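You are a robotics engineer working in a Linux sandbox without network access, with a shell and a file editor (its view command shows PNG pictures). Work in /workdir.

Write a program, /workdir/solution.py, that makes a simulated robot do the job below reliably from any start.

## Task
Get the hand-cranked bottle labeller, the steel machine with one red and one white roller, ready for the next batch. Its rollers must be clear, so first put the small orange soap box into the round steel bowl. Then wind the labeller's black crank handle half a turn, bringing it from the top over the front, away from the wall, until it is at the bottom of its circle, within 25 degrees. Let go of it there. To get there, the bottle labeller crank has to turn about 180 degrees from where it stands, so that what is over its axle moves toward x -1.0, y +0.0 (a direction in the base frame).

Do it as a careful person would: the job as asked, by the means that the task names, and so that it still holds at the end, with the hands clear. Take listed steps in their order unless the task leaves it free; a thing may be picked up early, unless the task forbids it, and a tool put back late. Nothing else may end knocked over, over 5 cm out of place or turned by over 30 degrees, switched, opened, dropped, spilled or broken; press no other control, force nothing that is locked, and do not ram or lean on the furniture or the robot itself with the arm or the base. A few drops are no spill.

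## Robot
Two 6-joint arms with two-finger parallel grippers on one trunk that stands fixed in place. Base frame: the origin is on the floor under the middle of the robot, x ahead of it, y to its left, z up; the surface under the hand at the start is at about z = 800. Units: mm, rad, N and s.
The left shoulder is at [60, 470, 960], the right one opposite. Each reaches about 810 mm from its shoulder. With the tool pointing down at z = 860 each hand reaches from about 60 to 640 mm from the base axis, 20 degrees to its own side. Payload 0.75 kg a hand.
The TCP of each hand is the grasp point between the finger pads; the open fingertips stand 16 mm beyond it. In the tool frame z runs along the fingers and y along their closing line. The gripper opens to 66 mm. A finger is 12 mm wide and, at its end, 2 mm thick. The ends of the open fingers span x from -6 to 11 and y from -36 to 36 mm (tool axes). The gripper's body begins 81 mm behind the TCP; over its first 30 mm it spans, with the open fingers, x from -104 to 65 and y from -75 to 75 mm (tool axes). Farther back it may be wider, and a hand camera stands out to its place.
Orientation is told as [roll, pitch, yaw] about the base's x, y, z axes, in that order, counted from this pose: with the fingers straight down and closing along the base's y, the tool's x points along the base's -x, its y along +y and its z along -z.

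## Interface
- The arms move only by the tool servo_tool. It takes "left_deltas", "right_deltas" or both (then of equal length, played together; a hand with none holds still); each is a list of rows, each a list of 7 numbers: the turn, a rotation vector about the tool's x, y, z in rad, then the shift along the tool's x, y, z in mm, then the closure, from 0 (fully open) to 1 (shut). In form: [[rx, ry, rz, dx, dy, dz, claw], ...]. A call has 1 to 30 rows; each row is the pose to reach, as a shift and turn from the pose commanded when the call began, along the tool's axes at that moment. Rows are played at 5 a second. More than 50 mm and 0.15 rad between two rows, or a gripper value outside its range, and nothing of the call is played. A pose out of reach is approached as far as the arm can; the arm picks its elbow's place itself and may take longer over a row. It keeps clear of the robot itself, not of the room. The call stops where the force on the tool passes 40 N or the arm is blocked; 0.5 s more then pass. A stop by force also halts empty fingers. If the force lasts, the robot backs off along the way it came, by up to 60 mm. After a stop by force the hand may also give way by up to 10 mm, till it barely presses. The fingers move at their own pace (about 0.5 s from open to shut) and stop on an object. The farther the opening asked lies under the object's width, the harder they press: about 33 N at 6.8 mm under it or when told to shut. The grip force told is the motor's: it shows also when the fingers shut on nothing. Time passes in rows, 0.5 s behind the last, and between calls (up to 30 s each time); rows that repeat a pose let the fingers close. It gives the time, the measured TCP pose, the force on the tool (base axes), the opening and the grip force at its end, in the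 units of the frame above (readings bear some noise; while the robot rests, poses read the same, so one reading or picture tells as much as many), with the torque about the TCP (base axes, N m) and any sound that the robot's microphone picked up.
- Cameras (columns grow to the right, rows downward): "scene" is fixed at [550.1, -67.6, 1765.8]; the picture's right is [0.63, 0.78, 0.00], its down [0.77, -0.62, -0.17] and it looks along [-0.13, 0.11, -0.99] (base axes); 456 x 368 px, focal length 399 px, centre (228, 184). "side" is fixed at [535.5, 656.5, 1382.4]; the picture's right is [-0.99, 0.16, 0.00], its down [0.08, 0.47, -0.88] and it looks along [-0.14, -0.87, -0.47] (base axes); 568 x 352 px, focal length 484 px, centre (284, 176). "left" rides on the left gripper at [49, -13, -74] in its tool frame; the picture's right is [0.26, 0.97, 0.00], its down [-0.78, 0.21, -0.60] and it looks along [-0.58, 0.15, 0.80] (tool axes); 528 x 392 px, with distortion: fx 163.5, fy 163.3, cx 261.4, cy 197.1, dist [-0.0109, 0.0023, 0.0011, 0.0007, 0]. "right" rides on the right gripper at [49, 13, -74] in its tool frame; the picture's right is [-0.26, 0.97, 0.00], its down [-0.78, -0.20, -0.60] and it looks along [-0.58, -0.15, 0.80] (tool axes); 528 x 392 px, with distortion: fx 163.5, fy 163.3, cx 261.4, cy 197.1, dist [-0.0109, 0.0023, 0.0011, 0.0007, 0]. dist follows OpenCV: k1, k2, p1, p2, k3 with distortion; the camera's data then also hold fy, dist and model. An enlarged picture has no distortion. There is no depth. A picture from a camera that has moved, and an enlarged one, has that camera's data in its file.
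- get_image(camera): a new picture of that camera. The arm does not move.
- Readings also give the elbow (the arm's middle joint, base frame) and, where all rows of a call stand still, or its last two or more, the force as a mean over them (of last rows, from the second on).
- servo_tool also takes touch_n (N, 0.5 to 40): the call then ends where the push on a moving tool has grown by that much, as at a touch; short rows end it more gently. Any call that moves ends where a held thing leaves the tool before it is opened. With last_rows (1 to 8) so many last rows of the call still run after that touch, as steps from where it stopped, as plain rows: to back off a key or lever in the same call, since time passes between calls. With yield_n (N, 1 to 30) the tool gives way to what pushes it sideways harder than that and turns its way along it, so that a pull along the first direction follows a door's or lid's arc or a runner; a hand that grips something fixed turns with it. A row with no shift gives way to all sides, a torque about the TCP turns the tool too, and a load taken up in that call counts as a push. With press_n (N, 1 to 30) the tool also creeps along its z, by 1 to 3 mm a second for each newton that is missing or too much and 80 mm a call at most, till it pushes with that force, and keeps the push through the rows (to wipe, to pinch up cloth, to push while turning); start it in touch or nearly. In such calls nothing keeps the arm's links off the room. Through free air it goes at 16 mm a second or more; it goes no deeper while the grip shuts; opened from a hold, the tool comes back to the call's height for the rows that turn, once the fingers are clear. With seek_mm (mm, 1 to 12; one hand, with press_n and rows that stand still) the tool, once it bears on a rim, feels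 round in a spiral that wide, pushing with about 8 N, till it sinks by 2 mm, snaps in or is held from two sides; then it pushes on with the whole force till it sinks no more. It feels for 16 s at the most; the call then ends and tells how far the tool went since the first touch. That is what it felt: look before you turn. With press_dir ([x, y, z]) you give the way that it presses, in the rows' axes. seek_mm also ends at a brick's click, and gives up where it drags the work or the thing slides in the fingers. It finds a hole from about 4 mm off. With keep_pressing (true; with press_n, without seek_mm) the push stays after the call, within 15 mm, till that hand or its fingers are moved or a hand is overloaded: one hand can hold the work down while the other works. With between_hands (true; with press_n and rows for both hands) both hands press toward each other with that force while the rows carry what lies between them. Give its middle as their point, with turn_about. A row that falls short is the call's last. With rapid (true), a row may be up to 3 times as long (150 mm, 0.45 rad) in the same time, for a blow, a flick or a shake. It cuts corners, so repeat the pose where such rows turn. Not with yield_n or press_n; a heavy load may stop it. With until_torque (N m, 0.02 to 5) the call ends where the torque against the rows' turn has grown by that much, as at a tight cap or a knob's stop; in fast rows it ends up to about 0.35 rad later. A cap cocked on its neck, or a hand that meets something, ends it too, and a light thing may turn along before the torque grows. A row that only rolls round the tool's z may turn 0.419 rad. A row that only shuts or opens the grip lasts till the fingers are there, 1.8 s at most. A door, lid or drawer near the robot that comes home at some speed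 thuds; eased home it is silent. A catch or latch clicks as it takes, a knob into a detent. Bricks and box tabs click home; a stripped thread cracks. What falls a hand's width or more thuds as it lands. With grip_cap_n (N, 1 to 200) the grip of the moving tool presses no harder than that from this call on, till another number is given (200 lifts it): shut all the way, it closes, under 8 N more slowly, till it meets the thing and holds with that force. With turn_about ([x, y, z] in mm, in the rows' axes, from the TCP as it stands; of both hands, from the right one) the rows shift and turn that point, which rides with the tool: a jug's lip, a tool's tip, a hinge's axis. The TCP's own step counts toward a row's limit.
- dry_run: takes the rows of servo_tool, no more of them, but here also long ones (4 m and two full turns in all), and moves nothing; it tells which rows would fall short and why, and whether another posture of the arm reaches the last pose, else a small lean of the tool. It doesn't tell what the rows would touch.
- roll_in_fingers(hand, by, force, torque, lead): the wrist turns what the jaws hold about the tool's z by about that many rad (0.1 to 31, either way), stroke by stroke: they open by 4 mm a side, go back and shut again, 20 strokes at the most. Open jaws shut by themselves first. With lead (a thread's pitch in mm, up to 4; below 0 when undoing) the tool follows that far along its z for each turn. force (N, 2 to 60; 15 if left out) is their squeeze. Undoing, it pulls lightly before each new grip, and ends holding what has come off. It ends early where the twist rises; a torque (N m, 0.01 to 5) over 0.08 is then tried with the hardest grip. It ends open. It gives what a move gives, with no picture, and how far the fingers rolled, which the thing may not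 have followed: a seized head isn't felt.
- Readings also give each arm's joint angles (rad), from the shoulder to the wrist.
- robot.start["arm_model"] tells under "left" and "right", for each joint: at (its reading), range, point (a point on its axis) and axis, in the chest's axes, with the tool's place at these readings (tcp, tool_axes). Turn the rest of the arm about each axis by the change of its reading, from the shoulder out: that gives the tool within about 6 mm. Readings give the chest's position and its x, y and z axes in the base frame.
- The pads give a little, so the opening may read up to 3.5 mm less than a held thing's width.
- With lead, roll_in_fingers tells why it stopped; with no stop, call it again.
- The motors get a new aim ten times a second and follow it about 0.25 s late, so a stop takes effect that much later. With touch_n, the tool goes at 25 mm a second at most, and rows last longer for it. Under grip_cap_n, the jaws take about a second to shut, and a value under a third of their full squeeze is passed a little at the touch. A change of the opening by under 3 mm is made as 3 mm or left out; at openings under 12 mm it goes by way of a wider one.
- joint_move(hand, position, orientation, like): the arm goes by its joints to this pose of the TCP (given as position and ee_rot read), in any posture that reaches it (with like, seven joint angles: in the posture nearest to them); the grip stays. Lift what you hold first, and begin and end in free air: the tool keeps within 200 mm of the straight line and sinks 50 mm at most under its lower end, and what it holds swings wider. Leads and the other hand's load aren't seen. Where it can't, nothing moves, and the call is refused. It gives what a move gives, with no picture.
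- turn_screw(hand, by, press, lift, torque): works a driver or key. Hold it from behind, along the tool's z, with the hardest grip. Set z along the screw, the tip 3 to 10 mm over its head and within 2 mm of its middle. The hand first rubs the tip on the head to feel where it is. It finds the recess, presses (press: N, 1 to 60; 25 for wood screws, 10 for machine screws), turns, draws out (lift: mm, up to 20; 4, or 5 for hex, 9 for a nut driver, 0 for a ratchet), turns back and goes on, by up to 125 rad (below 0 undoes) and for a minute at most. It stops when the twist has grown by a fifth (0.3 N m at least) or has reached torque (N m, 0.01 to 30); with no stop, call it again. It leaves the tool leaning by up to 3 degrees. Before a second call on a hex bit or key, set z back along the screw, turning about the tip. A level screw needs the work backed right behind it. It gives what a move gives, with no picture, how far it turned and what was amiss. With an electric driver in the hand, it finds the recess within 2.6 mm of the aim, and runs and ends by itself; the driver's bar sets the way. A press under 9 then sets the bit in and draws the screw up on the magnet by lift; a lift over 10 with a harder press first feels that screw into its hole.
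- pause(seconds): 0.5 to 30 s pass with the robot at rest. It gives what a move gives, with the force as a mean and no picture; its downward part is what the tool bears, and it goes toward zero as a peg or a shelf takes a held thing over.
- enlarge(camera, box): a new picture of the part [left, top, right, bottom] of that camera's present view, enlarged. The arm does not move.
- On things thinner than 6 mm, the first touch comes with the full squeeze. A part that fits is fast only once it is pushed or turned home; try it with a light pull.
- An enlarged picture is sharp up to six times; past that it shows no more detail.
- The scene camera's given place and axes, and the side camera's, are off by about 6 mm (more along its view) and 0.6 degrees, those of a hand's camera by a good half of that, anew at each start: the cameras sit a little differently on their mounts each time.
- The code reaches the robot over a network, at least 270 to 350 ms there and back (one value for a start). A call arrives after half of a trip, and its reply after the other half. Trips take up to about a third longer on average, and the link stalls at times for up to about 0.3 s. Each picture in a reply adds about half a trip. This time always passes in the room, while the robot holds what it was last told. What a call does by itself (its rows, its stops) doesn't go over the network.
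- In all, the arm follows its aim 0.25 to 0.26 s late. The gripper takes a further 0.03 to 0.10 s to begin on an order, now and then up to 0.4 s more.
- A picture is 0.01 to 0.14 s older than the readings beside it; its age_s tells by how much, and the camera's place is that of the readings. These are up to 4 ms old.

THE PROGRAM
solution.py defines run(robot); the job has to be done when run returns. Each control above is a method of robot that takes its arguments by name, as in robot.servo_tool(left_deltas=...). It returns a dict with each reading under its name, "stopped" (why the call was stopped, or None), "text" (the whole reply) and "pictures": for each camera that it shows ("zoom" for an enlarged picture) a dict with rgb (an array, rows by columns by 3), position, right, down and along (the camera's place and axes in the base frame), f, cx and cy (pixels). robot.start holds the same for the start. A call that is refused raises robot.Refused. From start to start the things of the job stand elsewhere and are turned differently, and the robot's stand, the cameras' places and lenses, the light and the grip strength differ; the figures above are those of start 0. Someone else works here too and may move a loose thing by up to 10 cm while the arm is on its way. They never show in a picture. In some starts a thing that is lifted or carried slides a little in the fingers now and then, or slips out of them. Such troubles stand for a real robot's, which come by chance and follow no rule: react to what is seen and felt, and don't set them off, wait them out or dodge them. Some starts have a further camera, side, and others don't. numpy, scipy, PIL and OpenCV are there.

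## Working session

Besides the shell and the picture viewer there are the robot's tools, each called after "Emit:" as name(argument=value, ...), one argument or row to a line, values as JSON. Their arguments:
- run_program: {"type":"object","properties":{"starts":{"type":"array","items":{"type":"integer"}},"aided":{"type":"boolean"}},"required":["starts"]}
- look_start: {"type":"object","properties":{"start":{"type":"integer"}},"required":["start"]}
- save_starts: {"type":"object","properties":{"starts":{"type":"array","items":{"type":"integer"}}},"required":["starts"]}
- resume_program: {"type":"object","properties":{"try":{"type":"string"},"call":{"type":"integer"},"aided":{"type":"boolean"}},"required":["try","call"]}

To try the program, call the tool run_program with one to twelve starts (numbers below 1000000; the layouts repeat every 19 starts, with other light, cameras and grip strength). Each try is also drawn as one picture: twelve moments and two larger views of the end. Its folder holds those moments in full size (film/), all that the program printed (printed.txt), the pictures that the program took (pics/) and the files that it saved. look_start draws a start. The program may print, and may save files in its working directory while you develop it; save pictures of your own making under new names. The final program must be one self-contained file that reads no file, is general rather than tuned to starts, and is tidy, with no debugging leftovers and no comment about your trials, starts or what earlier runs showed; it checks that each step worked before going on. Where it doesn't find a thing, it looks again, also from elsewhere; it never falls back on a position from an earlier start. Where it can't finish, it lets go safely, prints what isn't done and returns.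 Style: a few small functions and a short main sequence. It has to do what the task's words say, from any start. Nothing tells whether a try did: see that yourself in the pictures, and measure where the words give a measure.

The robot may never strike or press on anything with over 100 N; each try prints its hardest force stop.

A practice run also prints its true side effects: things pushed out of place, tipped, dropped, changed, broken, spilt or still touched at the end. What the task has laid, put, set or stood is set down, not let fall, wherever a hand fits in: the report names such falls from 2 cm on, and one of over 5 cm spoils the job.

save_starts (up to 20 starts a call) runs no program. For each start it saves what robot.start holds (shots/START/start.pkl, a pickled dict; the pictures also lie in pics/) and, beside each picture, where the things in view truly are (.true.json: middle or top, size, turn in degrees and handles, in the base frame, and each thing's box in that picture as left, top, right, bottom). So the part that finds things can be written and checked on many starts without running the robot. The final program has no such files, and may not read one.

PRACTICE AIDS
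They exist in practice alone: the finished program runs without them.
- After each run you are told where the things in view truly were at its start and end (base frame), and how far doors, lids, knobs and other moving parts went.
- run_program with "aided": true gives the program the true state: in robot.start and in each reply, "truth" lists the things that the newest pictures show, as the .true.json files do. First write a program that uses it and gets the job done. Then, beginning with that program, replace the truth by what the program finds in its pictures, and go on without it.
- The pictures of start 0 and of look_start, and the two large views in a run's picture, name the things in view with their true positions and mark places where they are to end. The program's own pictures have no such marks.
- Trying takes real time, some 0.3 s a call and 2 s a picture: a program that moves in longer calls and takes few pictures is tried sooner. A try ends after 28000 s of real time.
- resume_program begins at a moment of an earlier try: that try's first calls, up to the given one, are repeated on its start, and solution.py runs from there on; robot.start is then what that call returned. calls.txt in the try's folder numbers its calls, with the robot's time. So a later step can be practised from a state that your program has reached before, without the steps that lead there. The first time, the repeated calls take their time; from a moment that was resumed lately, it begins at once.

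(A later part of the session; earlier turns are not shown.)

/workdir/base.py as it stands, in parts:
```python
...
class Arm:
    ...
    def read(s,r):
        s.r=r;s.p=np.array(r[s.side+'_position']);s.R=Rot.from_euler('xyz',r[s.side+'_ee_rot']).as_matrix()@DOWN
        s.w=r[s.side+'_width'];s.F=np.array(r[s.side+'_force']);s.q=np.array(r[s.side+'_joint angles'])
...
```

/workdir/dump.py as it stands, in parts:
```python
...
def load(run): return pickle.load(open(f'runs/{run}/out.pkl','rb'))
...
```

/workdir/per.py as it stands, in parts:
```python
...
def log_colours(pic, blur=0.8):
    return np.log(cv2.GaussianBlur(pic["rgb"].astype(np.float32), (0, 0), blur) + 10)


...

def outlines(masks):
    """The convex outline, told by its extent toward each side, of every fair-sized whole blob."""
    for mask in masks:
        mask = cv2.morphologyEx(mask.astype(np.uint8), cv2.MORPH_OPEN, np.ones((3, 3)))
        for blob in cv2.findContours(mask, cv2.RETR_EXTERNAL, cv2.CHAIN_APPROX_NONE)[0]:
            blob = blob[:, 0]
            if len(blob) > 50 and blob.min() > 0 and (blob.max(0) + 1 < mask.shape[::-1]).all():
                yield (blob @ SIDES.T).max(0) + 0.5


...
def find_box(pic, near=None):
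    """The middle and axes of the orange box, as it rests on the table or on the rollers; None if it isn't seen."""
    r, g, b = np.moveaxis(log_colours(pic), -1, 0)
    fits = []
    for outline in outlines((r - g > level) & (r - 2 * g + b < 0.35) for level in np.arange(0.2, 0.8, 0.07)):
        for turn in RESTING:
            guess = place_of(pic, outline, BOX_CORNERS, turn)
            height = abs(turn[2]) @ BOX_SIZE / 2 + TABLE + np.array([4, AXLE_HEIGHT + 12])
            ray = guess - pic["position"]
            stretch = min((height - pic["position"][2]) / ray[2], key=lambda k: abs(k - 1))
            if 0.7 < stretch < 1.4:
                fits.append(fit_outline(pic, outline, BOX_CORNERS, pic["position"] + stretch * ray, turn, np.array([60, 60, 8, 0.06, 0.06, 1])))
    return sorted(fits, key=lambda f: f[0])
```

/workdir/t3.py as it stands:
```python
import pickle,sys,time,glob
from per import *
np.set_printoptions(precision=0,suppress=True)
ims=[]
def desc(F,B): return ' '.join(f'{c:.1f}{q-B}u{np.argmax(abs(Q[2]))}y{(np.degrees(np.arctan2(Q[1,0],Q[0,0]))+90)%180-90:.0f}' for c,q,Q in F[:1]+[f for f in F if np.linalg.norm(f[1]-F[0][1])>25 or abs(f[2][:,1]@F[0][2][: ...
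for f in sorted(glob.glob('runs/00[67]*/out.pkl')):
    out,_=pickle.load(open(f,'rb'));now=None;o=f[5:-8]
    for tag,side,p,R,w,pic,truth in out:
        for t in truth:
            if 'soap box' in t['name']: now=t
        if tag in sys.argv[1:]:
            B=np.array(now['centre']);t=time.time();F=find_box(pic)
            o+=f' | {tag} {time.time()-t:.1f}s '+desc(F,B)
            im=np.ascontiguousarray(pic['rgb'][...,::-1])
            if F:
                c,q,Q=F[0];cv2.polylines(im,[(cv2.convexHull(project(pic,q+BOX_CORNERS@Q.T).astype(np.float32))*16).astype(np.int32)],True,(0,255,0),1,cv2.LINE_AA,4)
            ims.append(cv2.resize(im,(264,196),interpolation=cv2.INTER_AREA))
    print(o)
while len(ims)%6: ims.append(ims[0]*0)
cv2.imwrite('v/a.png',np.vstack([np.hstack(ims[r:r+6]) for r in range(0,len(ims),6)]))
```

View /workdir/v/a.png

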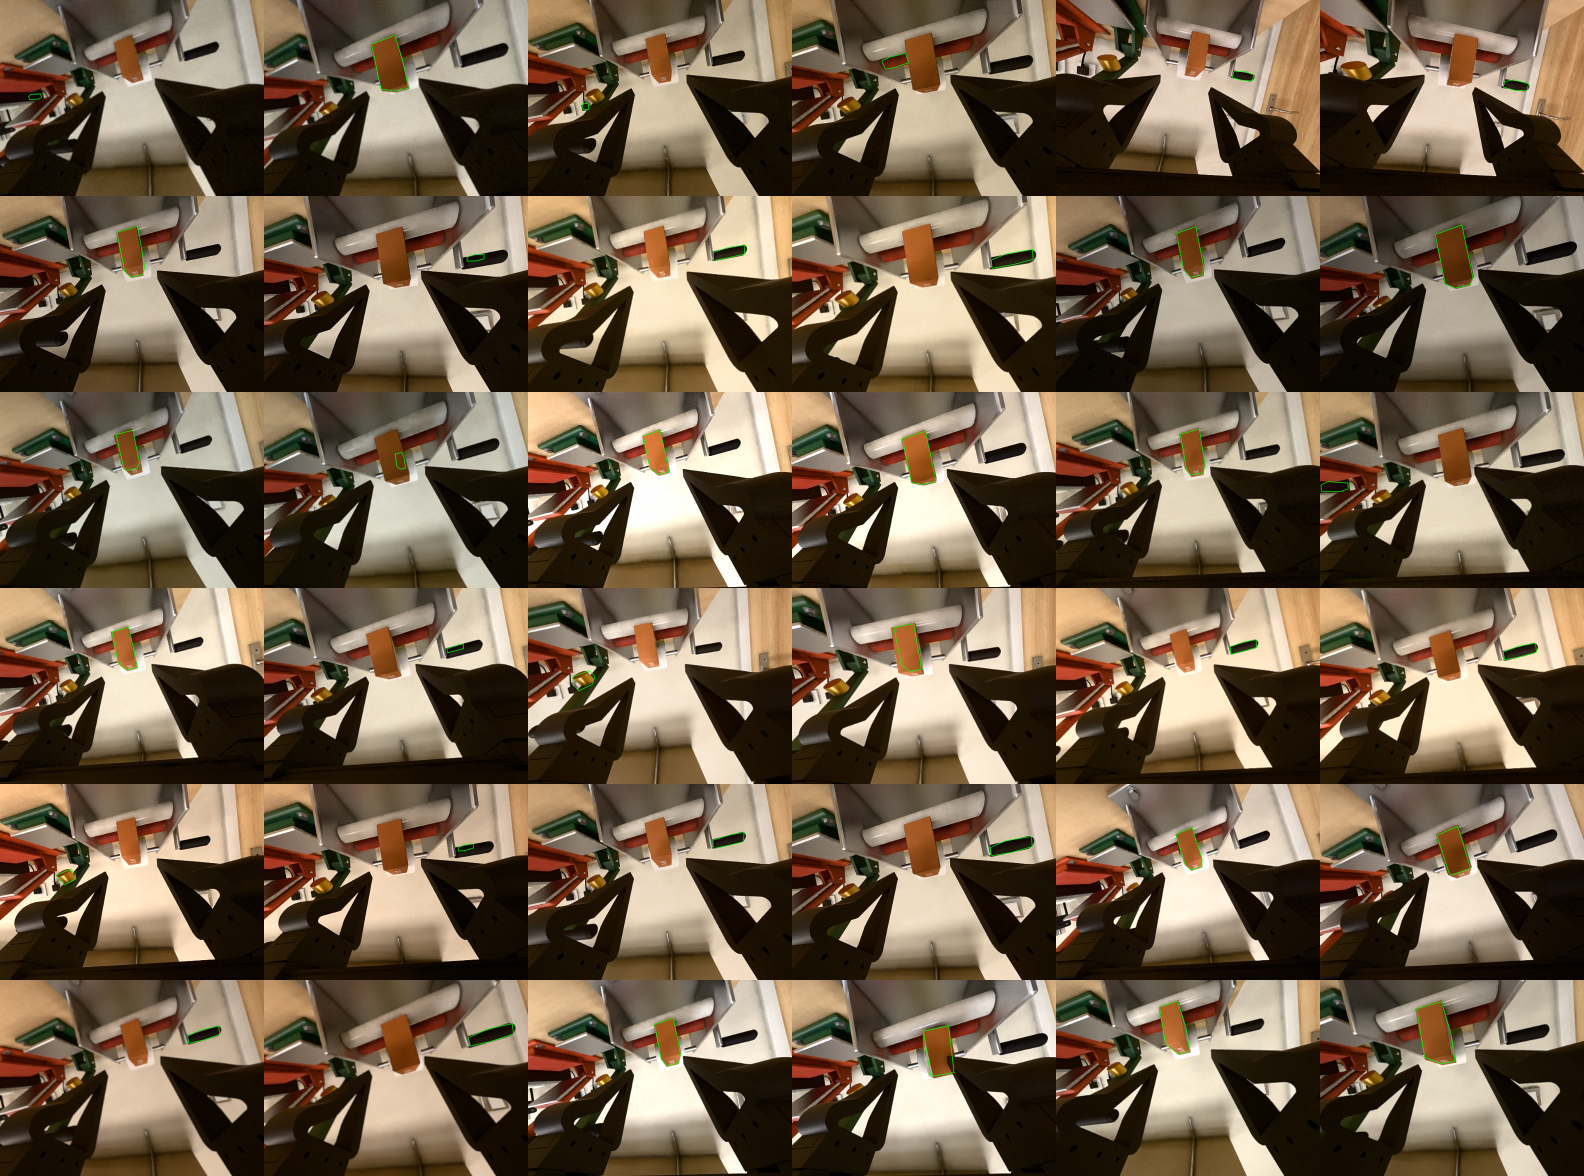

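```bash
cd /workdir && cat > t4.py <<'E'
import pickle,sys,time,glob
from per import *
rows=[]
def hs(pic):
    f=cv2.GaussianBlur(pic['rgb'].astype(np.float32),(0,0),0.8)
    return f
for f in sorted(glob.glob('runs/00[67]*/out.pkl'))[::2]:
    out,_=pickle.load(open(f,'rb'));row=[]
    for tag,side,p,R,w,pic,truth in out:
        if tag in('scenez','box_prez'):
            c=hs(pic);r,g,b=np.moveaxis(c,-1,0)
            hue=(g-b)/np.maximum(r-b,1);sat=(r-b)/(r+10)
            im=np.ascontiguousarray(pic['rgb'][...,::-1])
            H=cv2.applyColorMap((np.clip(hue/0.8,0,1)*255).astype(np.uint8),cv2.COLORMAP_TURBO);H[r-b<18]=0
            S=cv2.applyColorMap((np.clip(sat,0,1)*255).astype(np.uint8),cv2.COLORMAP_TURBO)
            row+=[cv2.resize(x,(250,180),interpolation=cv2.INTER_AREA) for x in(im,H,S)]
    rows.append(np.hstack(row))
bar=cv2.applyColorMap(np.tile(np.linspace(0,255,1500).astype(np.uint8),(20,1)),cv2.COLORMAP_TURBO);bar[:,::150]=255
cv2.imwrite('v/a.png',np.vstack(rows+[bar]))
E
python t4.py
```

```text
(no output)
```

View /workdir/v/a.png

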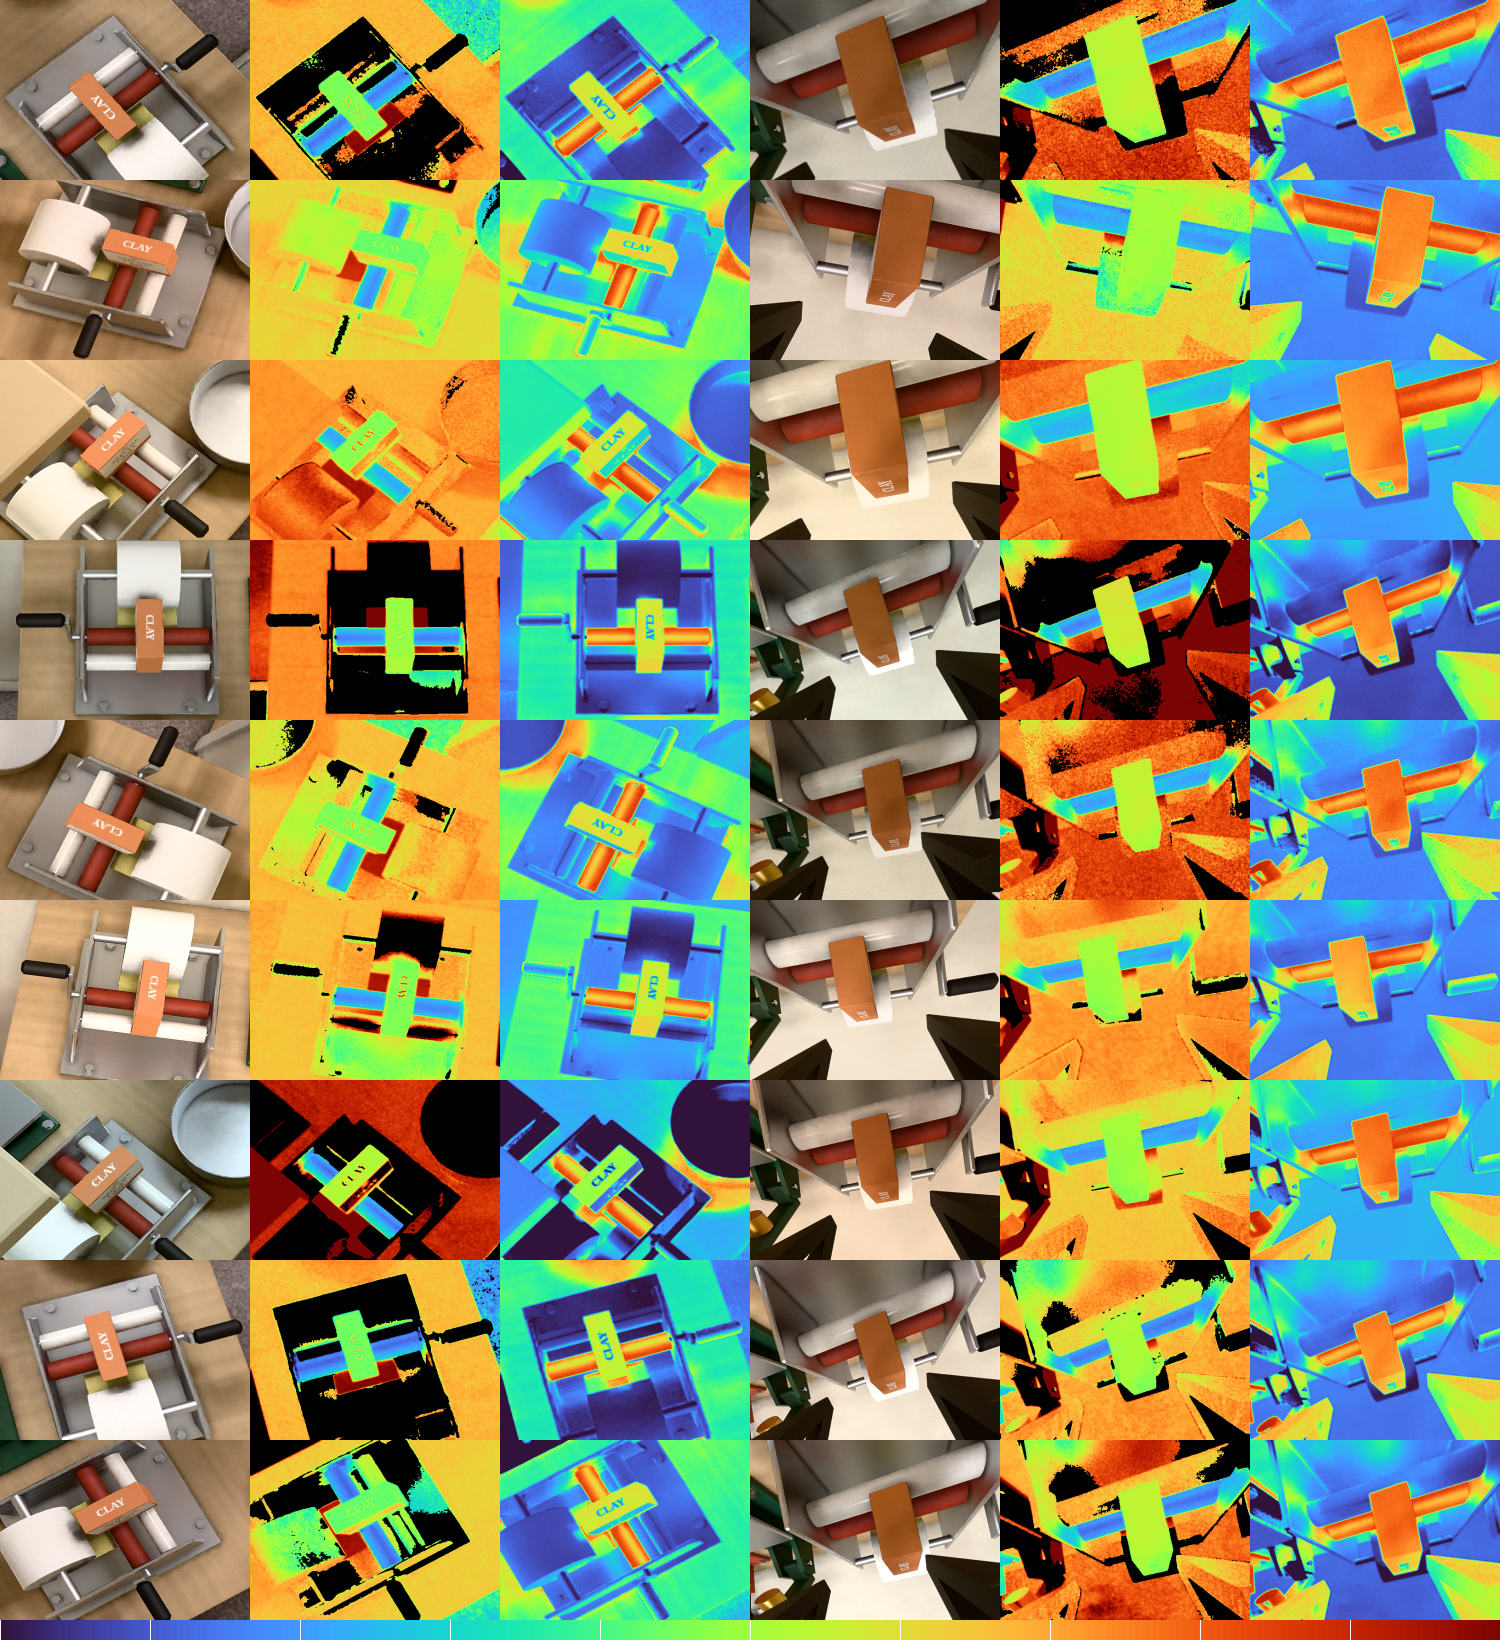

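```bash
cd /workdir && python - <<'E'
s=open('per.py').read()
s=s.replace("""    r, g, b = np.moveaxis(log_colours(pic), -1, 0)
    fits = []
    for outline in outlines((r - g > level) & (r - 2 * g + b < 0.35) for level in np.arange(0.2, 0.8, 0.07)):""","""    r, g, b = np.moveaxis(np.exp(log_colours(pic)), -1, 0)
    hue = (g - b) / np.maximum(r - b, 1)
    orange = (hue > 0.31) & (hue < 0.5) & (r - b > 35)
    fits = []
    for outline in outlines(orange & (r - b > level * r) for level in np.arange(0.35, 0.7, 0.05)):""")
s=s.replace("if 0.7 < stretch < 1.4:","if 0.7 < stretch < 1.4 and np.linalg.norm(guess[:2] - [500, 0]) < 450:")
s=s.replace("np.ones((3, 3)))","np.ones((3 + 2 * (mask_big[0]),) * 2))").replace("def outlines(masks):","mask_big=[0]\ndef outlines(masks):")
s=s.replace("    hue = (g - b)","    mask_big[0]=int(pic['f']>700)\n    hue = (g - b)")
open('per.py','w').write(s)
E
python t3.py box_prez box_pre box_near | cut -c1-190;  python t3.py scenez scene3 up | cut -c1-190
```

```text
006_start0 | box_pre 0.4s 1.5[ 7.  5. -0.]u2y5 37.4[ 58.  -2. -34.]u0y-79 | box_prez 0.4s 0.6[3. 5. 3.]u2y4 58.9[ 40.  -1. -21.]u1y7 | box_near 0.3s 1.4[3. 4. 3.]u2y4 45.6[ 31.  -3. -14.]u1y
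006_start1 | box_pre 0.4s 0.9[4. 6. 0.]u2y-1 51.6[ 35.   3. -21.]u1y3 | box_prez 0.4s 0.7[0. 6. 3.]u2y-1 62.6[ 30.   3. -18.]u1y3 | box_near 0.3s 0.8[1. 4. 3.]u2y-1 40.1[ 24.   1. -14.]u1y-8
006_start11 | box_pre 0.6s 9.0[ 25.  15. -26.]u2y3 11.8[ 47.  18. -42.]u0y88 | box_prez 0.5s 9.3[ 14.  13. -18.]u2y3 14.9[ 34.  16. -33.]u0y88 | box_near 0.4s 11.6[ 17.  14. -17.]u2y4 29.2[ 
006_start13 | box_pre 0.4s 1.0[-4.  5.  0.]u2y1 40.2[ 44.   3. -36.]u0y-81 | box_prez 0.3s 0.7[-5.  6.  1.]u2y1 50.1[ 31.   3. -27.]u0y-71 | box_near 0.3s 1.0[-4.  4.  2.]u2y0 45.4[ 20.  -1.
006_start3 | box_pre 0.4s 1.2[-4.  5. -1.]u2y-0 42.9[ 39.   2. -34.]u0y-85 | box_prez 0.1s 0.8[-7.  5.  1.]u2y-0 52.6[ 28.   2. -28.]u0y-49 | box_near 0.3s 1.0[-6.  3.  2.]u2y-0 46.5[ 18.  -
006_start5 | box_pre 0.4s 1.0[-10.  16.   6.]u2y3 53.2[ 20.  14. -16.]u1y9 | box_prez 0.0s  | box_near 0.3s 0.9[-8. 14.  4.]u2y2 46.3[ 15.  11. -14.]u1y3
007_start12 | box_pre 0.4s 2.6[ 9.  0. -2.]u2y2 40.3[ 65.  -7. -38.]u0y84 | box_prez 0.3s 1.5[5. 1. 0.]u2y2 48.7[ 55.  -6. -34.]u0y82 | box_near 0.3s 1.6[ 6.  1. -1.]u2y1 46.7[ 36.  -7. -20.
007_start14 | box_pre 0.4s 0.9[14.  1. -2.]u2y1 40.9[ 63.  -6. -33.]u0y-53 | box_prez 0.3s 0.6[8. 1. 2.]u2y1 57.9[ 46.  -5. -22.]u1y6 | box_near 0.3s 1.0[7. 1. 2.]u2y1 44.0[ 34.  -5. -15.]u1
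007_start15 | box_pre 0.4s 1.5[ 8. 14.  5.]u2y1 52.2[ 40.  14. -14.]u1y4 | box_prez 0.4s 1.3[ 4. 14.  8.]u2y1 59.3[ 42.  14. -16.]u1y4 | box_near 0.4s 1.3[ 6. 11.  6.]u2y0 41.1[ 35.   9. -13
007_start16 | box_pre 0.5s 1.3[ 16. -13.  -5.]u2y-1 11.9[ 50. -18. -25.]u0y55 | box_prez 0.4s 0.7[ 12. -12.  -3.]u2y-0 43.7[ 64. -21. -37.]u0y86 | box_near 0.3s 38.2[ 31. -25. -19.]u0y3 44.0
007_start17 | box_pre 0.6s 2.7[ 11. -20. -12.]u2y-5 12.2[ 36. -25. -31.]u0y80 | box_prez 0.5s 2.0[  9. -19. -11.]u2y-5 14.3[ 33. -24. -28.]u0y90 | box_near 0.4s 12.3[ 17. -20. -17.]u2y-6 21.
007_start18 | box_pre 0.4s 1.6[21. -4. -0.]u2y-1 38.5[ 82. -11. -37.]u0y-81 | box_prez 0.4s 0.8[16. -3.  2.]u2y-2 47.5[ 66. -10. -29.]u0y-49 | box_near 0.3s 1.1[18. -2. -1.]u2y-2 35.1[ 36. -
007_start2 | box_pre 0.5s 1.2[ 7.  5. -4.]u2y-2 40.3[ 55.   2. -38.]u0y-78 | box_prez 0.4s 0.9[ 4.  5. -2.]u2y-1 48.5[ 47.   2. -34.]u0y-83 | box_near 0.3s 1.1[ 7.  4. -3.]u2y-2 39.4[ 32.  -
007_start4 | box_pre 0.4s 0.9[1. 9. 3.]u2y0 53.0[ 28.   6. -16.]u1y5 | box_prez 0.4s 0.6[1. 9. 2.]u2y-1 59.2[ 35.   6. -20.]u1y5 | box_near 0.3s 0.9[-3.  8.  4.]u2y0 43.8[ 20.   5. -12.]u1y-
007_start6 | box_pre 0.4s 4.1[14.  6.  9.]u2y2 27.5[ 95.  -1. -35.]u0y-80 | box_prez 0.4s 2.1[14.  7.  9.]u2y2 56.4[ 76.  -0. -26.]u1y7 | box_near 0.4s 2.1[14.  7.  6.]u2y1 37.7[ 53.   1. -1
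007_start7 | box_pre 0.5s 3.7[ 8. 15. 10.]u2y3 12.7[31. 14. -1.]u0y36 | box_prez 0.4s 2.4[ 3. 15. 13.]u2y2 61.6[ 43.  13. -10.]u1y12 | box_near 0.5s 3.1[ 5. 14.  9.]u2y2 21.3[ 153. -177.  -8
007_start8 | box_pre 0.4s 2.2[ 6. 22. 12.]u2y1 48.4[ 58.  23. -18.]u1y2 | box_prez 0.5s 2.1[-0. 22. 15.]u2y2 20.6[24. 22.  2.]u0y-68 | box_near 0.5s 6.8[ 2. 23.  8.]u2y-3 41.4[33. 31.  1.]u0
007_start9 | box_pre 0.6s 8.4[  4. -10. -27.]u2y0 20.0[ 26. -14. -48.]u0y-57 | box_prez 0.5s 8.4[ -3.  -9. -22.]u2y0 22.2[ 18. -13. -42.]u0y-46 | box_near 0.4s 10.0[ -1. -10. -19.]u2y-0 31.2
006_start0 | scenez 0.3s 3.0[ 18.  -6. -77.]u2y1 5.7[ 3. -4. 12.]u0y5 | up 0.5s 2.3[3. 4. 8.]u0y-55 66.9[10.  7.  0.]u0y74 | scene3 0.3s 4.9[ -2.  -4. -31.]u2y50 5.1[ 3. -5.  8.]u0y84
006_start1 | scenez 0.5s 5.2[ 10. -26. -78.]u2y0 8.0[ 0. -6. 12.]u0y36 | up 0.6s 1.8[ 7.  9. -3.]u2y45 68.7[ 3.  4. -1.]u0y69 | scene3 0.6s 2.8[  1.  -5. -11.]u2y46 7.0[12.  4. 87.]u0y57
006_start11 | scenez 0.5s 5.2[ 23. -25. -84.]u2y-1 6.6[ 1. -2. -2.]u2y-3 | up 0.6s 1.9[-4.  8.  3.]u0y7 25.5[ 38. -94.  44.]u1y-71 | scene3 1.2s 2.7[ 4. -3. -4.]u2y-56 4.9[-8. 33. 92.]u0y-48
006_start13 | scenez 0.5s 2.3[ -8.   7. -83.]u2y1 5.2[-2.  3. 13.]u0y7 | up 0.5s 1.6[4. 9. 3.]u2y45 67.5[ 8. 11. -3.]u1y52 | scene3 0.5s 6.6[0. 4. 7.]u0y89 9.1[-11.   8. -38.]u2y48
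006_start3 | scenez 0.4s 6.9[-15. -37. -80.]u2y-0 12.3[-7. -7. 14.]u0y-44 | up 0.6s 1.5[-0.  8.  1.]u2y46 67.2[-1.  3.  0.]u0y66 | scene3 0.5s 7.4[-9. -5.  5.]u0y-72 9.3[-16. -10. -19.]u2y48
006_start5 | scenez 0.4s 4.7[  4. -16.  -5.]u2y-0 6.6[ 16. -31. -74.]u2y-1 | up 0.5s 1.5[-0. 13. -3.]u2y55 65.5[ 12.  19. -30.]u1y58 | scene3 0.2s 2.8[  0. -15. -14.]u2y53 7.6[ 8. -3. 86.]u0
007_start12 | scenez 0.4s 1.1[ 3.  2. -5.]u2y-0 4.6[ 25.  -0. -51.]u2y-1 | up 0.4s 1.3[-2.  1. -3.]u2y51 27.0[ 11.  13. -35.]u2y56 | scene3 0.2s 9.0[  8.   3. -11.]u2y48 14.0[-14.   4.  84.]
007_start14 | scenez 0.4s 2.8[ -3.   3. -79.]u2y1 6.7[-1. -4. 11.]u0y13 | up 0.5s 1.1[ 7.  6. -1.]u2y54 7.2[ 18.  14. -30.]u2y52 | scene3 0.2s 8.8[-1. -2.  4.]u0y-58 17.7[-34.  11. -95.]u2y5
007_start15 | scenez 0.4s 1.7[-5. -2. -4.]u2y0 4.1[  7.   7. -76.]u2y-1 | up 0.5s 0.9[13. 13. -5.]u2y49 65.9[ 18.  16. -13.]u1y54 | scene3 0.3s 3.3[ -9.   2. -15.]u2y52 6.4[ -2. -22.  88.]u0
007_start16 | scenez 0.4s 1.2[ 7.  0. -3.]u2y-1 3.4[ 28.   1. -67.]u2y-2 | up 0.5s 1.9[10. -3. -6.]u2y53 22.1[ 28.   6. -44.]u2y47 | scene3 0.4s 2.7[ 7.  4. -6.]u2y52 6.4[ 4. -8. 89.]u0y26
007_start17 | scenez 0.3s 0.7[ 5.  0. -6.]u2y1 1.9[-9.  2. 15.]u0y-12 | up 0.4s 2.0[ 3. -6. -4.]u2y54 11.7[ 13.   4. -34.]u2y54 | scene3 0.1s 6.0[ 8.  3. -6.]u2y61 10.4[-19.  -6.  87.]u0y-72
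007_start18 | scenez 0.3s 4.5[ 14.  -3. -73.]u2y-0 4.5[ 8.  1. 12.]u0y13 | up 1.0s 1.7[ 5. -2. -7.]u2y42 14.8[ 20.   6. -43.]u2y40 | scene3 0.2s 8.0[13.  3.  7.]u0y61 9.8[  7.   2. -36.]u2y4
007_start2 | scenez 0.3s 6.9[  5. -32. -78.]u2y-3 11.5[10. -6.  9.]u0y-44 | up 0.8s 1.5[ 4. 11.  2.]u2y45 9.2[ 16.  19. -26.]u2y43 | scene3 0.2s 4.7[ 7. -3.  4.]u0y-25 12.4[ -8. -16. -63.]u2
007_start4 | scenez 0.5s 4.0[ 16.  -9. -74.]u2y2 4.5[ 5. -9. 13.]u0y-0 | up 0.5s 1.1[ 2.  6. -5.]u2y48 67.8[ 5. 10. -9.]u1y41 | scene3 0.6s 4.1[  2.  -8. -20.]u2y49 5.3[ 20. -11.  91.]u0y82
007_start6 | scenez 0.3s 3.6[  1.   8. -77.]u2y-3 5.0[-6.  8. 12.]u0y-0 | up 0.6s 1.9[  8.  -4. -10.]u2y49 28.1[ 28.   1. -48.]u2y40 | scene3 0.2s 8.9[-5.  9.  7.]u0y76 14.3[-15.  11. -53.]u
007_start7 | scenez 0.5s 7.3[ -4. -48. -83.]u2y-3 10.7[-11. -10.   9.]u0y50 | up 0.7s 2.3[-2. -8.  7.]u0y-48 22.8[ 21.   5. -35.]u2y46 | scene3 0.5s 5.0[-9. -6.  3.]u0y48 11.5[-17. -16. -30.
007_start8 | scenez 0.4s 3.5[ 21. -19. -75.]u2y-1 3.6[ 5. -4. -4.]u2y-2 | up 0.5s 0.9[10. 15. -5.]u2y60 29.3[ 35.  25. -59.]u2y50 | scene3 0.5s 4.9[ 5. -4.  7.]u0y70 6.9[  2.  -7. -35.]u2y59
007_start9 | scenez 0.4s 5.0[ 17.  25. -81.]u2y0 9.0[13.  9. 12.]u0y-25 | up 0.6s 1.9[-1.  3. -8.]u2y50 45.9[  4.   8. -23.]u2y35 | scene3 0.3s 6.6[12. 11.  6.]u0y-7 7.7[  8.  18. -18.]u2y51
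```

View /workdir/v/a.png

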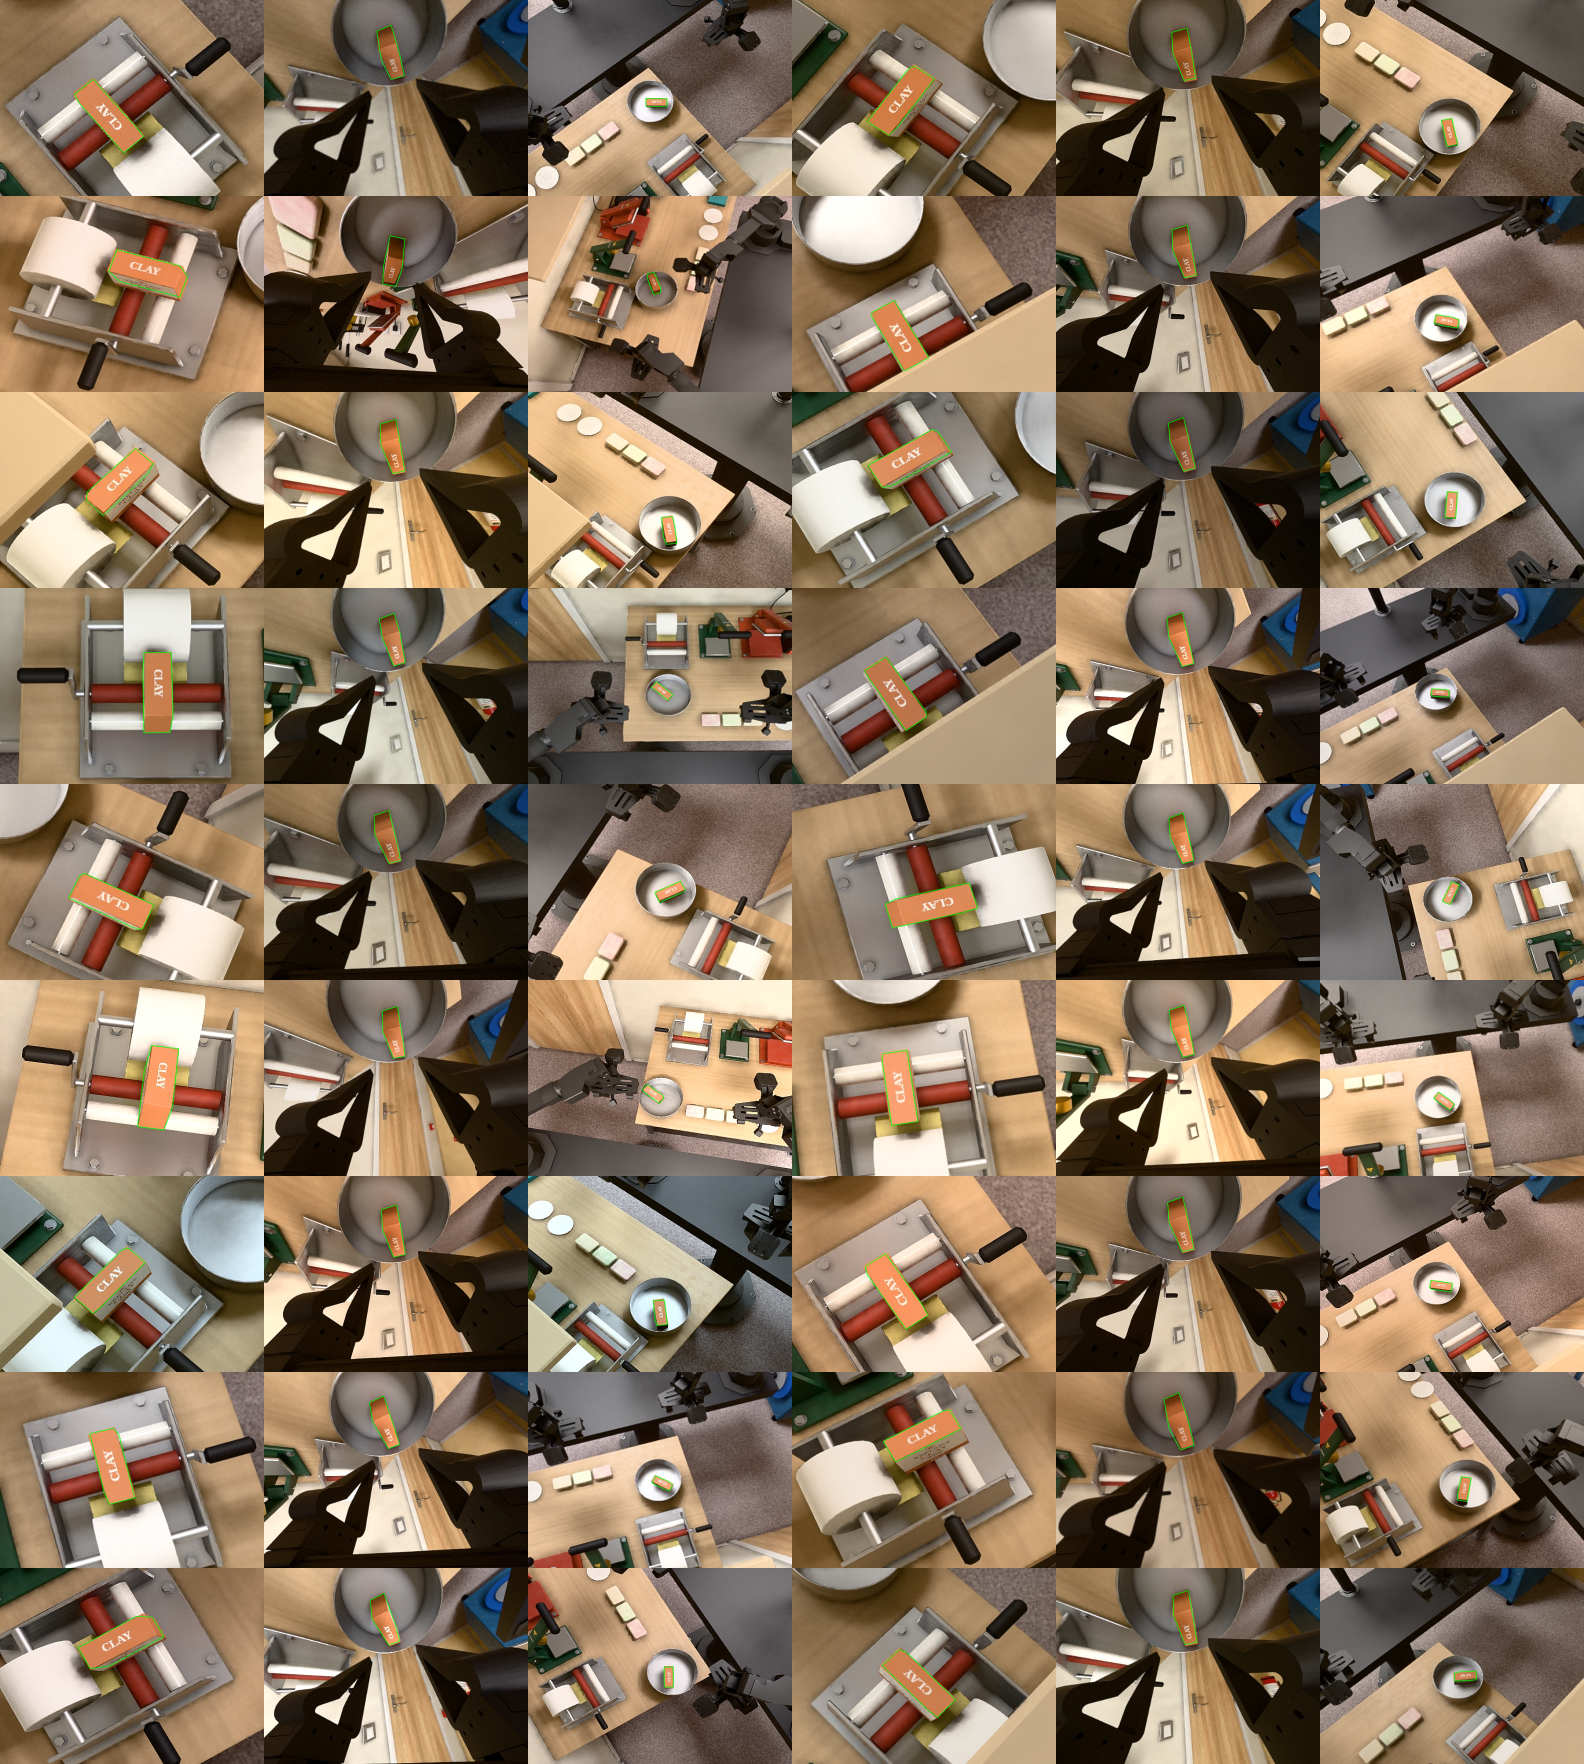

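```bash
cd /workdir && cat > lg.py <<'E'
import pickle,sys,numpy as np
from scipy.spatial.transform import Rotation as Rot
np.set_printoptions(precision=0,suppress=True,linewidth=170)
out,LOG=pickle.load(open(f'runs/{sys.argv[1]}/out.pkl','rb'))
a,b=(int(v) for v in sys.argv[2:4]) if len(sys.argv)>2 else (0,999)
last=None
for i,(s,cp,cR,r) in list(enumerate(LOG))[a:b]:
    p=np.array(r[s+'_position']);R=Rot.from_euler('xyz',r[s+'_ee_rot']).as_matrix()@np.diag([-1.,1,-1])
    print(i,s[0],r['t'],p,'mv',p-last if last is not None else '','lag',cp-p,'rot',np.degrees(Rot.from_matrix(cR@R.T).as_rotvec()),'F',np.array(r[s+'_force']),'w',round(r[s+'_width']),(r['stopped'] or '')[:12]);last=p
E
python lg.py 007_start8; python lg.py 006_start3 17 45
```

```text
0 r 4.2 [584. -81. 980.] mv  lag [4. 1. 2.] rot [ 0. -1. -0.] F [-15. -15.   0.] w 66 
1 r 5.1 [589. -80. 982.] mv [5. 2. 2.] lag [3. 1. 2.] rot [ 0. -1.  0.] F [-15. -16.  -1.] w 66 
2 r 7.7 [619. -80. 958.] mv [ 30.  -1. -24.] lag [6. 0. 1.] rot [ 0. -0. -0.] F [-17. -16.  -0.] w 66 
3 r 8.8 [625. -80. 957.] mv [ 6.  0. -1.] lag [6. 0. 2.] rot [ 0. -1. -0.] F [-18. -18.  -0.] w 66 
4 r 10.9 [650. -80. 937.] mv [ 25.  -0. -20.] lag [4. 0. 2.] rot [ 0. -0. -0.] F [-22. -20.  -1.] w 66 
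5 r 11.9 [654. -80. 938.] mv [4. 0. 1.] lag [ 4. -0.  3.] rot [ 0. -1. -0.] F [-21. -20.  -0.] w 66 
6 r 14.1 [656. -80. 938.] mv [1. 0. 0.] lag [ 2. -0.  2.] rot [ 0. -1.  0.] F [-7. -6.  2.] w 33 
7 r 16.7 [651. -81. 974.] mv [-4. -1. 35.] lag [ 2.  1. 22.] rot [ 1. -2. -0.] F [-11. -10.  -6.] w 32 
8 r 21.1 [410.  19. 943.] mv [-241.  100.  -30.] lag [-3.  2. 22.] rot [ 2. -1.  0.] F [12. 17. -4.] w 32 
9 r 22.4 [405.  22. 962.] mv [-6.  3. 18.] lag [ 0.  1. 25.] rot [ 3. -2. -0.] F [15. 19. -0.] w 32 
10 r 24.0 [406.  21. 964.] mv [ 1. -1.  2.] lag [ 2.  1. 26.] rot [ 3. -2. -0.] F [ 2.  6. -7.] w 32 
11 r 27.7 [406.  20. 904.] mv [  0.  -2. -60.] lag [ 2.  2. -4.] rot [ 0. -0. -0.] F [0. 2. 6.] w 32 
12 r 28.7 [408.  18. 896.] mv [ 2. -1. -7.] lag [ 2.  4. -0.] rot [ 1. -1. -0.] F [ -7. -11.   2.] w 32 
13 r 29.7 [408.  20. 897.] mv [-0.  1.  0.] lag [2. 5. 3.] rot [ 1. -1.  0.] F [ -8. -14.   0.] w 32 
14 r 30.7 [407.  23. 900.] mv [-1.  3.  3.] lag [3. 4. 3.] rot [ 1. -1. -0.] F [ -9. -12.  -1.] w 32 
15 r 33.1 [409.  25. 869.] mv [  2.   2. -30.] lag [ 1.  1. -6.] rot [ 0. -0. -0.] F [0. 1. 7.] w 32 
16 r 34.3 [409.  26. 867.] mv [-0.  0. -2.] lag [ 1.  1. -4.] rot [ 0. -0. -0.] F [-2. -3.  4.] w 43 
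17 r 35.7 [408.  25. 866.] mv [-0. -0. -1.] lag [ 1.  1. -3.] rot [ 0. -0. -0.] F [3. 5. 5.] w 59 
18 r 38.3 [390.   0. 970.] mv [-18. -25. 103.] lag [ 2.  2. 24.] rot [ 2. -2. -0.] F [-0.  1. -8.] w 59 
19 r 42.2 [ 303. -276. 1079.] mv [ -88. -277.  109.] lag [-3. -6.  1.] rot [ 0. -1. -1.] F [10.  9.  5.] w 59 
17 r 34.4 [492.  -8. 957.] mv  lag [ 2.  1. 28.] rot [ 2. -2. -0.] F [ 1.  1. -9.] w 59 
18 r 38.6 [ 333. -280. 1078.] mv [-159. -272.  121.] lag [-3. -2.  2.] rot [ 0. -1. -0.] F [12. 10.  4.] w 59 
19 l 42.6 [ 626.  132. 1012.] mv [292. 412. -66.] lag [5. 1. 1.] rot [-0. -1.  1.] F [-18.   8.  -1.] w 66 
20 l 44.1 [659. 104. 956.] mv [ 33. -28. -56.] lag [ 2. -2.  2.] rot [-0. -1.  0.] F [-22.  11.   1.] w 66 
21 l 45.2 [661. 102. 958.] mv [ 2. -2.  1.] lag [ 2. -2.  2.] rot [-0. -1.  0.] F [-20.  11.   2.] w 66 
22 l 48.2 [698.  67. 927.] mv [ 36. -35. -31.] lag [ 0. -2.  1.] rot [-0. -1. -0.] F [-31.  15.   0.] w 66 
23 l 53.1 [698.  66. 926.] mv [ 0. -1. -0.] lag [ 0. -1.  2.] rot [-0. -1. -0.] F [-8.  4.  3.] w 19 
24 l 55.6 [680.  68. 903.] mv [-18.   2. -24.] lag [0. 0. 0.] rot [0. 0. 0.] F [-2.  2.  0.] w 14 stopped in r
25 l 57.5 [666.  69. 890.] mv [-14.   1. -13.] lag [-2. -3. 24.] rot [-1. -2. -0.] F [ 33. -15. -11.] w 14 
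26 l 59.9 [656.  72. 881.] mv [-9.  3. -9.] lag [-4. -6. 19.] rot [-1. -1. -1.] F [ 30. -12.  -6.] w 15 
27 l 62.3 [652.  73. 872.] mv [-4.  1. -9.] lag [-6. -7. 11.] rot [-0. -1. -1.] F [ 27. -10.  -6.] w 16 
28 l 64.1 [652.  73. 872.] mv [ 0. -0.  0.] lag [-6. -7. -8.] rot [ 0.  1. -1.] F [2. 3. 1.] w 16 
29 l 66.3 [655.  71. 857.] mv [  3.  -2. -16.] lag [ -3.  -5. -10.] rot [ 0.  1. -1.] F [-16.  10.  10.] w 15 
30 l 68.7 [665.  67. 840.] mv [  9.  -4. -16.] lag [-1. -1. -8.] rot [ 0.  1. -0.] F [-18.   8.  10.] w 13 
31 l 70.5 [676.  64. 825.] mv [ 12.  -3. -15.] lag [ 3.  2. -1.] rot [-0.  0.  0.] F [-23.   9.  10.] w 11 
32 l 72.5 [686.  61. 815.] mv [ 10.  -3. -10.] lag [0. 0. 0.] rot [0. 0. 0.] F [17. -5. -0.] w 10 stopped in r
33 l 74.4 [688.  61. 813.] mv [ 2.  0. -2.] lag [0. 0. 0.] rot [0. 0. 0.] F [8. 0. 1.] w 7 stopped in r
34 l 76.9 [692.  62. 822.] mv [4. 1. 9.] lag [-4. -1. -9.] rot [ 0.  1. -0.] F [ 3. -1.  2.] w 29 
35 l 78.9 [680.  90. 820.] mv [-12.  28.  -2.] lag [ 8. 16. -4.] rot [ 2. -1. -0.] F [ 14. -12.  -7.] w 29 
36 l 81.9 [662. 131. 871.] mv [-18.  41.  50.] lag [ 2. -0. 15.] rot [ 1. -2. -1.] F [ 17.  -8. -11.] w 29 
37 l 87.0 [ 400.  298. 1048.] mv [-261.  167.  177.] lag [-0.  2.  2.] rot [ 1. -0. -2.] F [17. -7.  4.] w 29 
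```

```bash
cd /workdir && for s in 0 1 3 5 11 13; do echo start $s; grep '^th' runs/006_start$s/printed.txt | sed -E 's/ q \[[^]]*\]//; s/box .* crank/crank/; s/ +/ /g' | cut -c1-135 | head -7; done
```

```text
start 0
th20 l t 62.1 p [685.9 65. 914.9] lag [ 0.03 -0.7 10.17] F [20.4 -7.7 1. ] w 14.5 7.7 crank 28.5 
th40 l t 64.4 p [668.2 65.7 889.3] lag [ 1.79 -1.4 26.56] F [ 26.6 -13. -1.4] w 13.2 10.0 crank 61.8 
th60 l t 66.4 p [658.3 69.1 874.4] lag [-0.14 -4.8 27.36] F [ 30.2 -13.5 -6.1] w 14.5 9.3 crank 82.9 
th80 l t 68.8 p [655.6 71.5 869.7] lag [-3.74 -7.2 14.77] F [20. -7.6 0.4] w 15.2 8.1 crank 90.1 
th100 l t 70.7 p [655.9 71.7 868.6] lag [-4.04 -7.4 -2.54] F [-3.2 5. 7.1] w 15.5 7.7 crank 91.1 
th120 l t 73.0 p [660.2 70.3 852.5] lag [-2.04 -6. -3.74] F [-12.8 8. 10.8] w 15.0 6.2 crank 106.7 
th140 l t 74.8 p [670.3 68.3 835.8] lag [-0.31 -4. -1.14] F [-16.8 7.9 10.1] w 13.5 5.3 crank 122.1 
start 1
th20 l t 59.1 p [674.9 65. 904.4] lag [0. 0. 0.] F [15.2 -6.5 1.2] w 15.0 7.5 crank 34.9 stopped in row 5 (left hand): the held thing l
th40 l t 61.0 p [659.6 65.1 891.6] lag [-0.52 -1.7 20.57] F [ 26.6 -12.9 -8.2] w 15.1 8.0 crank 56.1 
th60 l t 63.3 p [649.3 66.9 881.5] lag [-2.05 -3.5 16.57] F [ 25.1 -11.2 -6.8] w 16.2 9.0 crank 72.4 
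th80 l t 65.2 p [645.5 68.1 874.8] lag [-4.55 -4.7 5.97] F [22.2 -8.5 -3.5] w 16.8 9.2 crank 81.7 
th100 l t 67.0 p [645.7 66.9 874.7] lag [ -4.75 -3.5 -12.33] F [1.7 4.3 3.9] w 16.8 9.5 crank 82.0 
th120 l t 69.3 p [649.4 66.5 855.6] lag [ -2.15 -3.1 -10.53] F [-12.6 7.5 11.3] w 15.8 5.9 crank 100.1 
th140 l t 71.7 p [658.9 64.7 837.2] lag [ 0.18 -1.3 -6.23] F [-12. 6.4 9.6] w 14.3 8.3 crank 115.4 
start 3
th20 l t 55.6 p [679.8 68.4 903. ] lag [0. 0. 0.] F [-2.5 1.5 0.4] w 13.5 7.0 crank 37.2 stopped in row 5 (left hand): the held thing l
th40 l t 57.5 p [665.6 69.2 889.8] lag [-1.68 -3.1 24.3 ] F [ 32.8 -15.2 -11.2] w 14.1 8.0 crank 58.3 
th60 l t 59.9 p [656.3 72.2 880.9] lag [-4.21 -6.1 19.1 ] F [ 30. -11.5 -5.9] w 15.0 8.7 crank 72.8 
th80 l t 62.3 p [652. 73.3 871.9] lag [-6.2 -7.2 10.8] F [ 27.2 -10. -6.1] w 15.9 8.8 crank 84.5 
th100 l t 64.1 p [652.2 73.1 872.3] lag [-6.4 -7. -8. ] F [2.5 3.1 1.3] w 15.9 8.8 crank 84.0 
th120 l t 66.3 p [655.4 71. 856.8] lag [-3.31 -4.9 -9.8 ] F [-15.7 9.8 10.5] w 15.0 6.9 crank 97.9 
th140 l t 68.7 p [664.7 67.1 840.4] lag [-0.78 -1. -7.5 ] F [-17.5 8.5 10.5] w 13.2 7.8 crank 110.9 
start 5
th20 l t 56.8 p [635.7 115.9 916.9] lag [-2.32 -2.3 9.76] F [16.6 -5.3 -0.2] w 15.2 7.4 crank 25.9 
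th40 l t 58.6 p [618. 117.4 896. ] lag [-0.56 -3.8 21.45] F [19.6 -8.1 -2.6] w 14.5 4.8 crank 53.9 
th60 l t 60.9 p [607.9 118.9 882.2] lag [-2.3 -5.3 21.15] F [21. -8.9 -5.3] w 15.0 7.6 crank 70.4 
th80 l t 62.8 p [603.7 120.2 875.5] lag [-4.39 -6.6 10.56] F [16. -7.5 -1.3] w 15.5 9.3 crank 76.1 
th100 l t 64.6 p [603.1 120.2 873.5] lag [-3.79 -6.6 -5.85] F [-5.3 6.2 8. ] w 15.5 9.3 crank 76.1 
th120 l t 66.9 p [604.9 119.2 852.1] lag [ 0.7 -5.6 -1.75] F [-13.1 9.6 8.2] w 14.5 5.3 crank 94.9 
th140 l t 69.3 p [614.7 115.7 834.1] lag [ 2.74 -2.1 2.15] F [-9.2 6.2 6.1] w 12.5 6.6 crank 109.1 
start 11
th20 l t 58.1 p [642.7 214.5 923.1] lag [-1.25 -0.5 5.42] F [12.9 -2.9 0.1] w 17.4 7.6 crank 23.3 
th40 l t 59.9 p [627.2 214.8 910.4] lag [-1.69 -0.8 8.92] F [17.3 -5.3 0.1] w 17.4 6.7 crank 45.6 
th60 l t 61.7 p [616. 215.2 898.4] lag [-2.32 -1.2 6.82] F [15.9 -3.1 0.2] w 17.7 8.2 crank 63.7 
th80 l t 63.5 p [612.4 216.1 892.9] lag [-5.02 -2.1 -4.98] F [13.5 -4.9 1.4] w 17.7 8.3 crank 71.7 
th100 l t 65.4 p [611.3 216.4 880.1] lag [ -3.92 -2.4 -10.59] F [4. 0.4 7.5] w 17.4 7.5 crank 84.9 
th120 l t 67.7 p [614.3 216.1 859.6] lag [-0.62 -2.1 -7.38] F [-9.8 4.3 8.5] w 17.4 7.6 crank 106.4 
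th140 l t 69.5 p [624.4 215.9 841.2] lag [ 1.11 -1.9 -3.08] F [-15.3 6.4 7.3] w 17.4 6.9 crank 127.5 
start 13
th20 l t 60.5 p [683.3 65.8 915.6] lag [0. 0. 0.] F [ 7.9 -4.4 -0.2] w 15.9 6.4 crank 30.7 stopped in row 5 (left hand): the held thing
th40 l t 62.4 p [669.3 66.1 903.1] lag [-1.63 -2. 14.1 ] F [ 27.2 -11.9 0.1] w 15.9 7.4 crank 51.7 
th60 l t 64.3 p [658.3 66.1 889.1] lag [-2.46 -2. 14. ] F [ 26.8 -12. -3.1] w 16.3 7.9 crank 71.8 
th80 l t 66.7 p [653.8 67.1 878.8] lag [-4.26 -3. 7. ] F [ 23. -10.1 -2.6] w 17.0 7.5 crank 85.1 
th100 l t 68.7 p [653.9 67. 878.3] lag [ -4.36 -2.9 -10.9 ] F [ 7. -1.6 1. ] w 17.0 7.3 crank 85.9 
th120 l t 71.8 p [658.4 66.6 861.4] lag [ -2.56 -2.5 -11.3 ] F [-15. 9.5 10.5] w 16.3 6.7 crank 101.7 
th140 l t 73.8 p [668.9 64.9 842.7] lag [-1.23 -0.8 -6.7 ] F [-17.1 8.4 10.2] w 14.8 6.5 crank 118.2 
```

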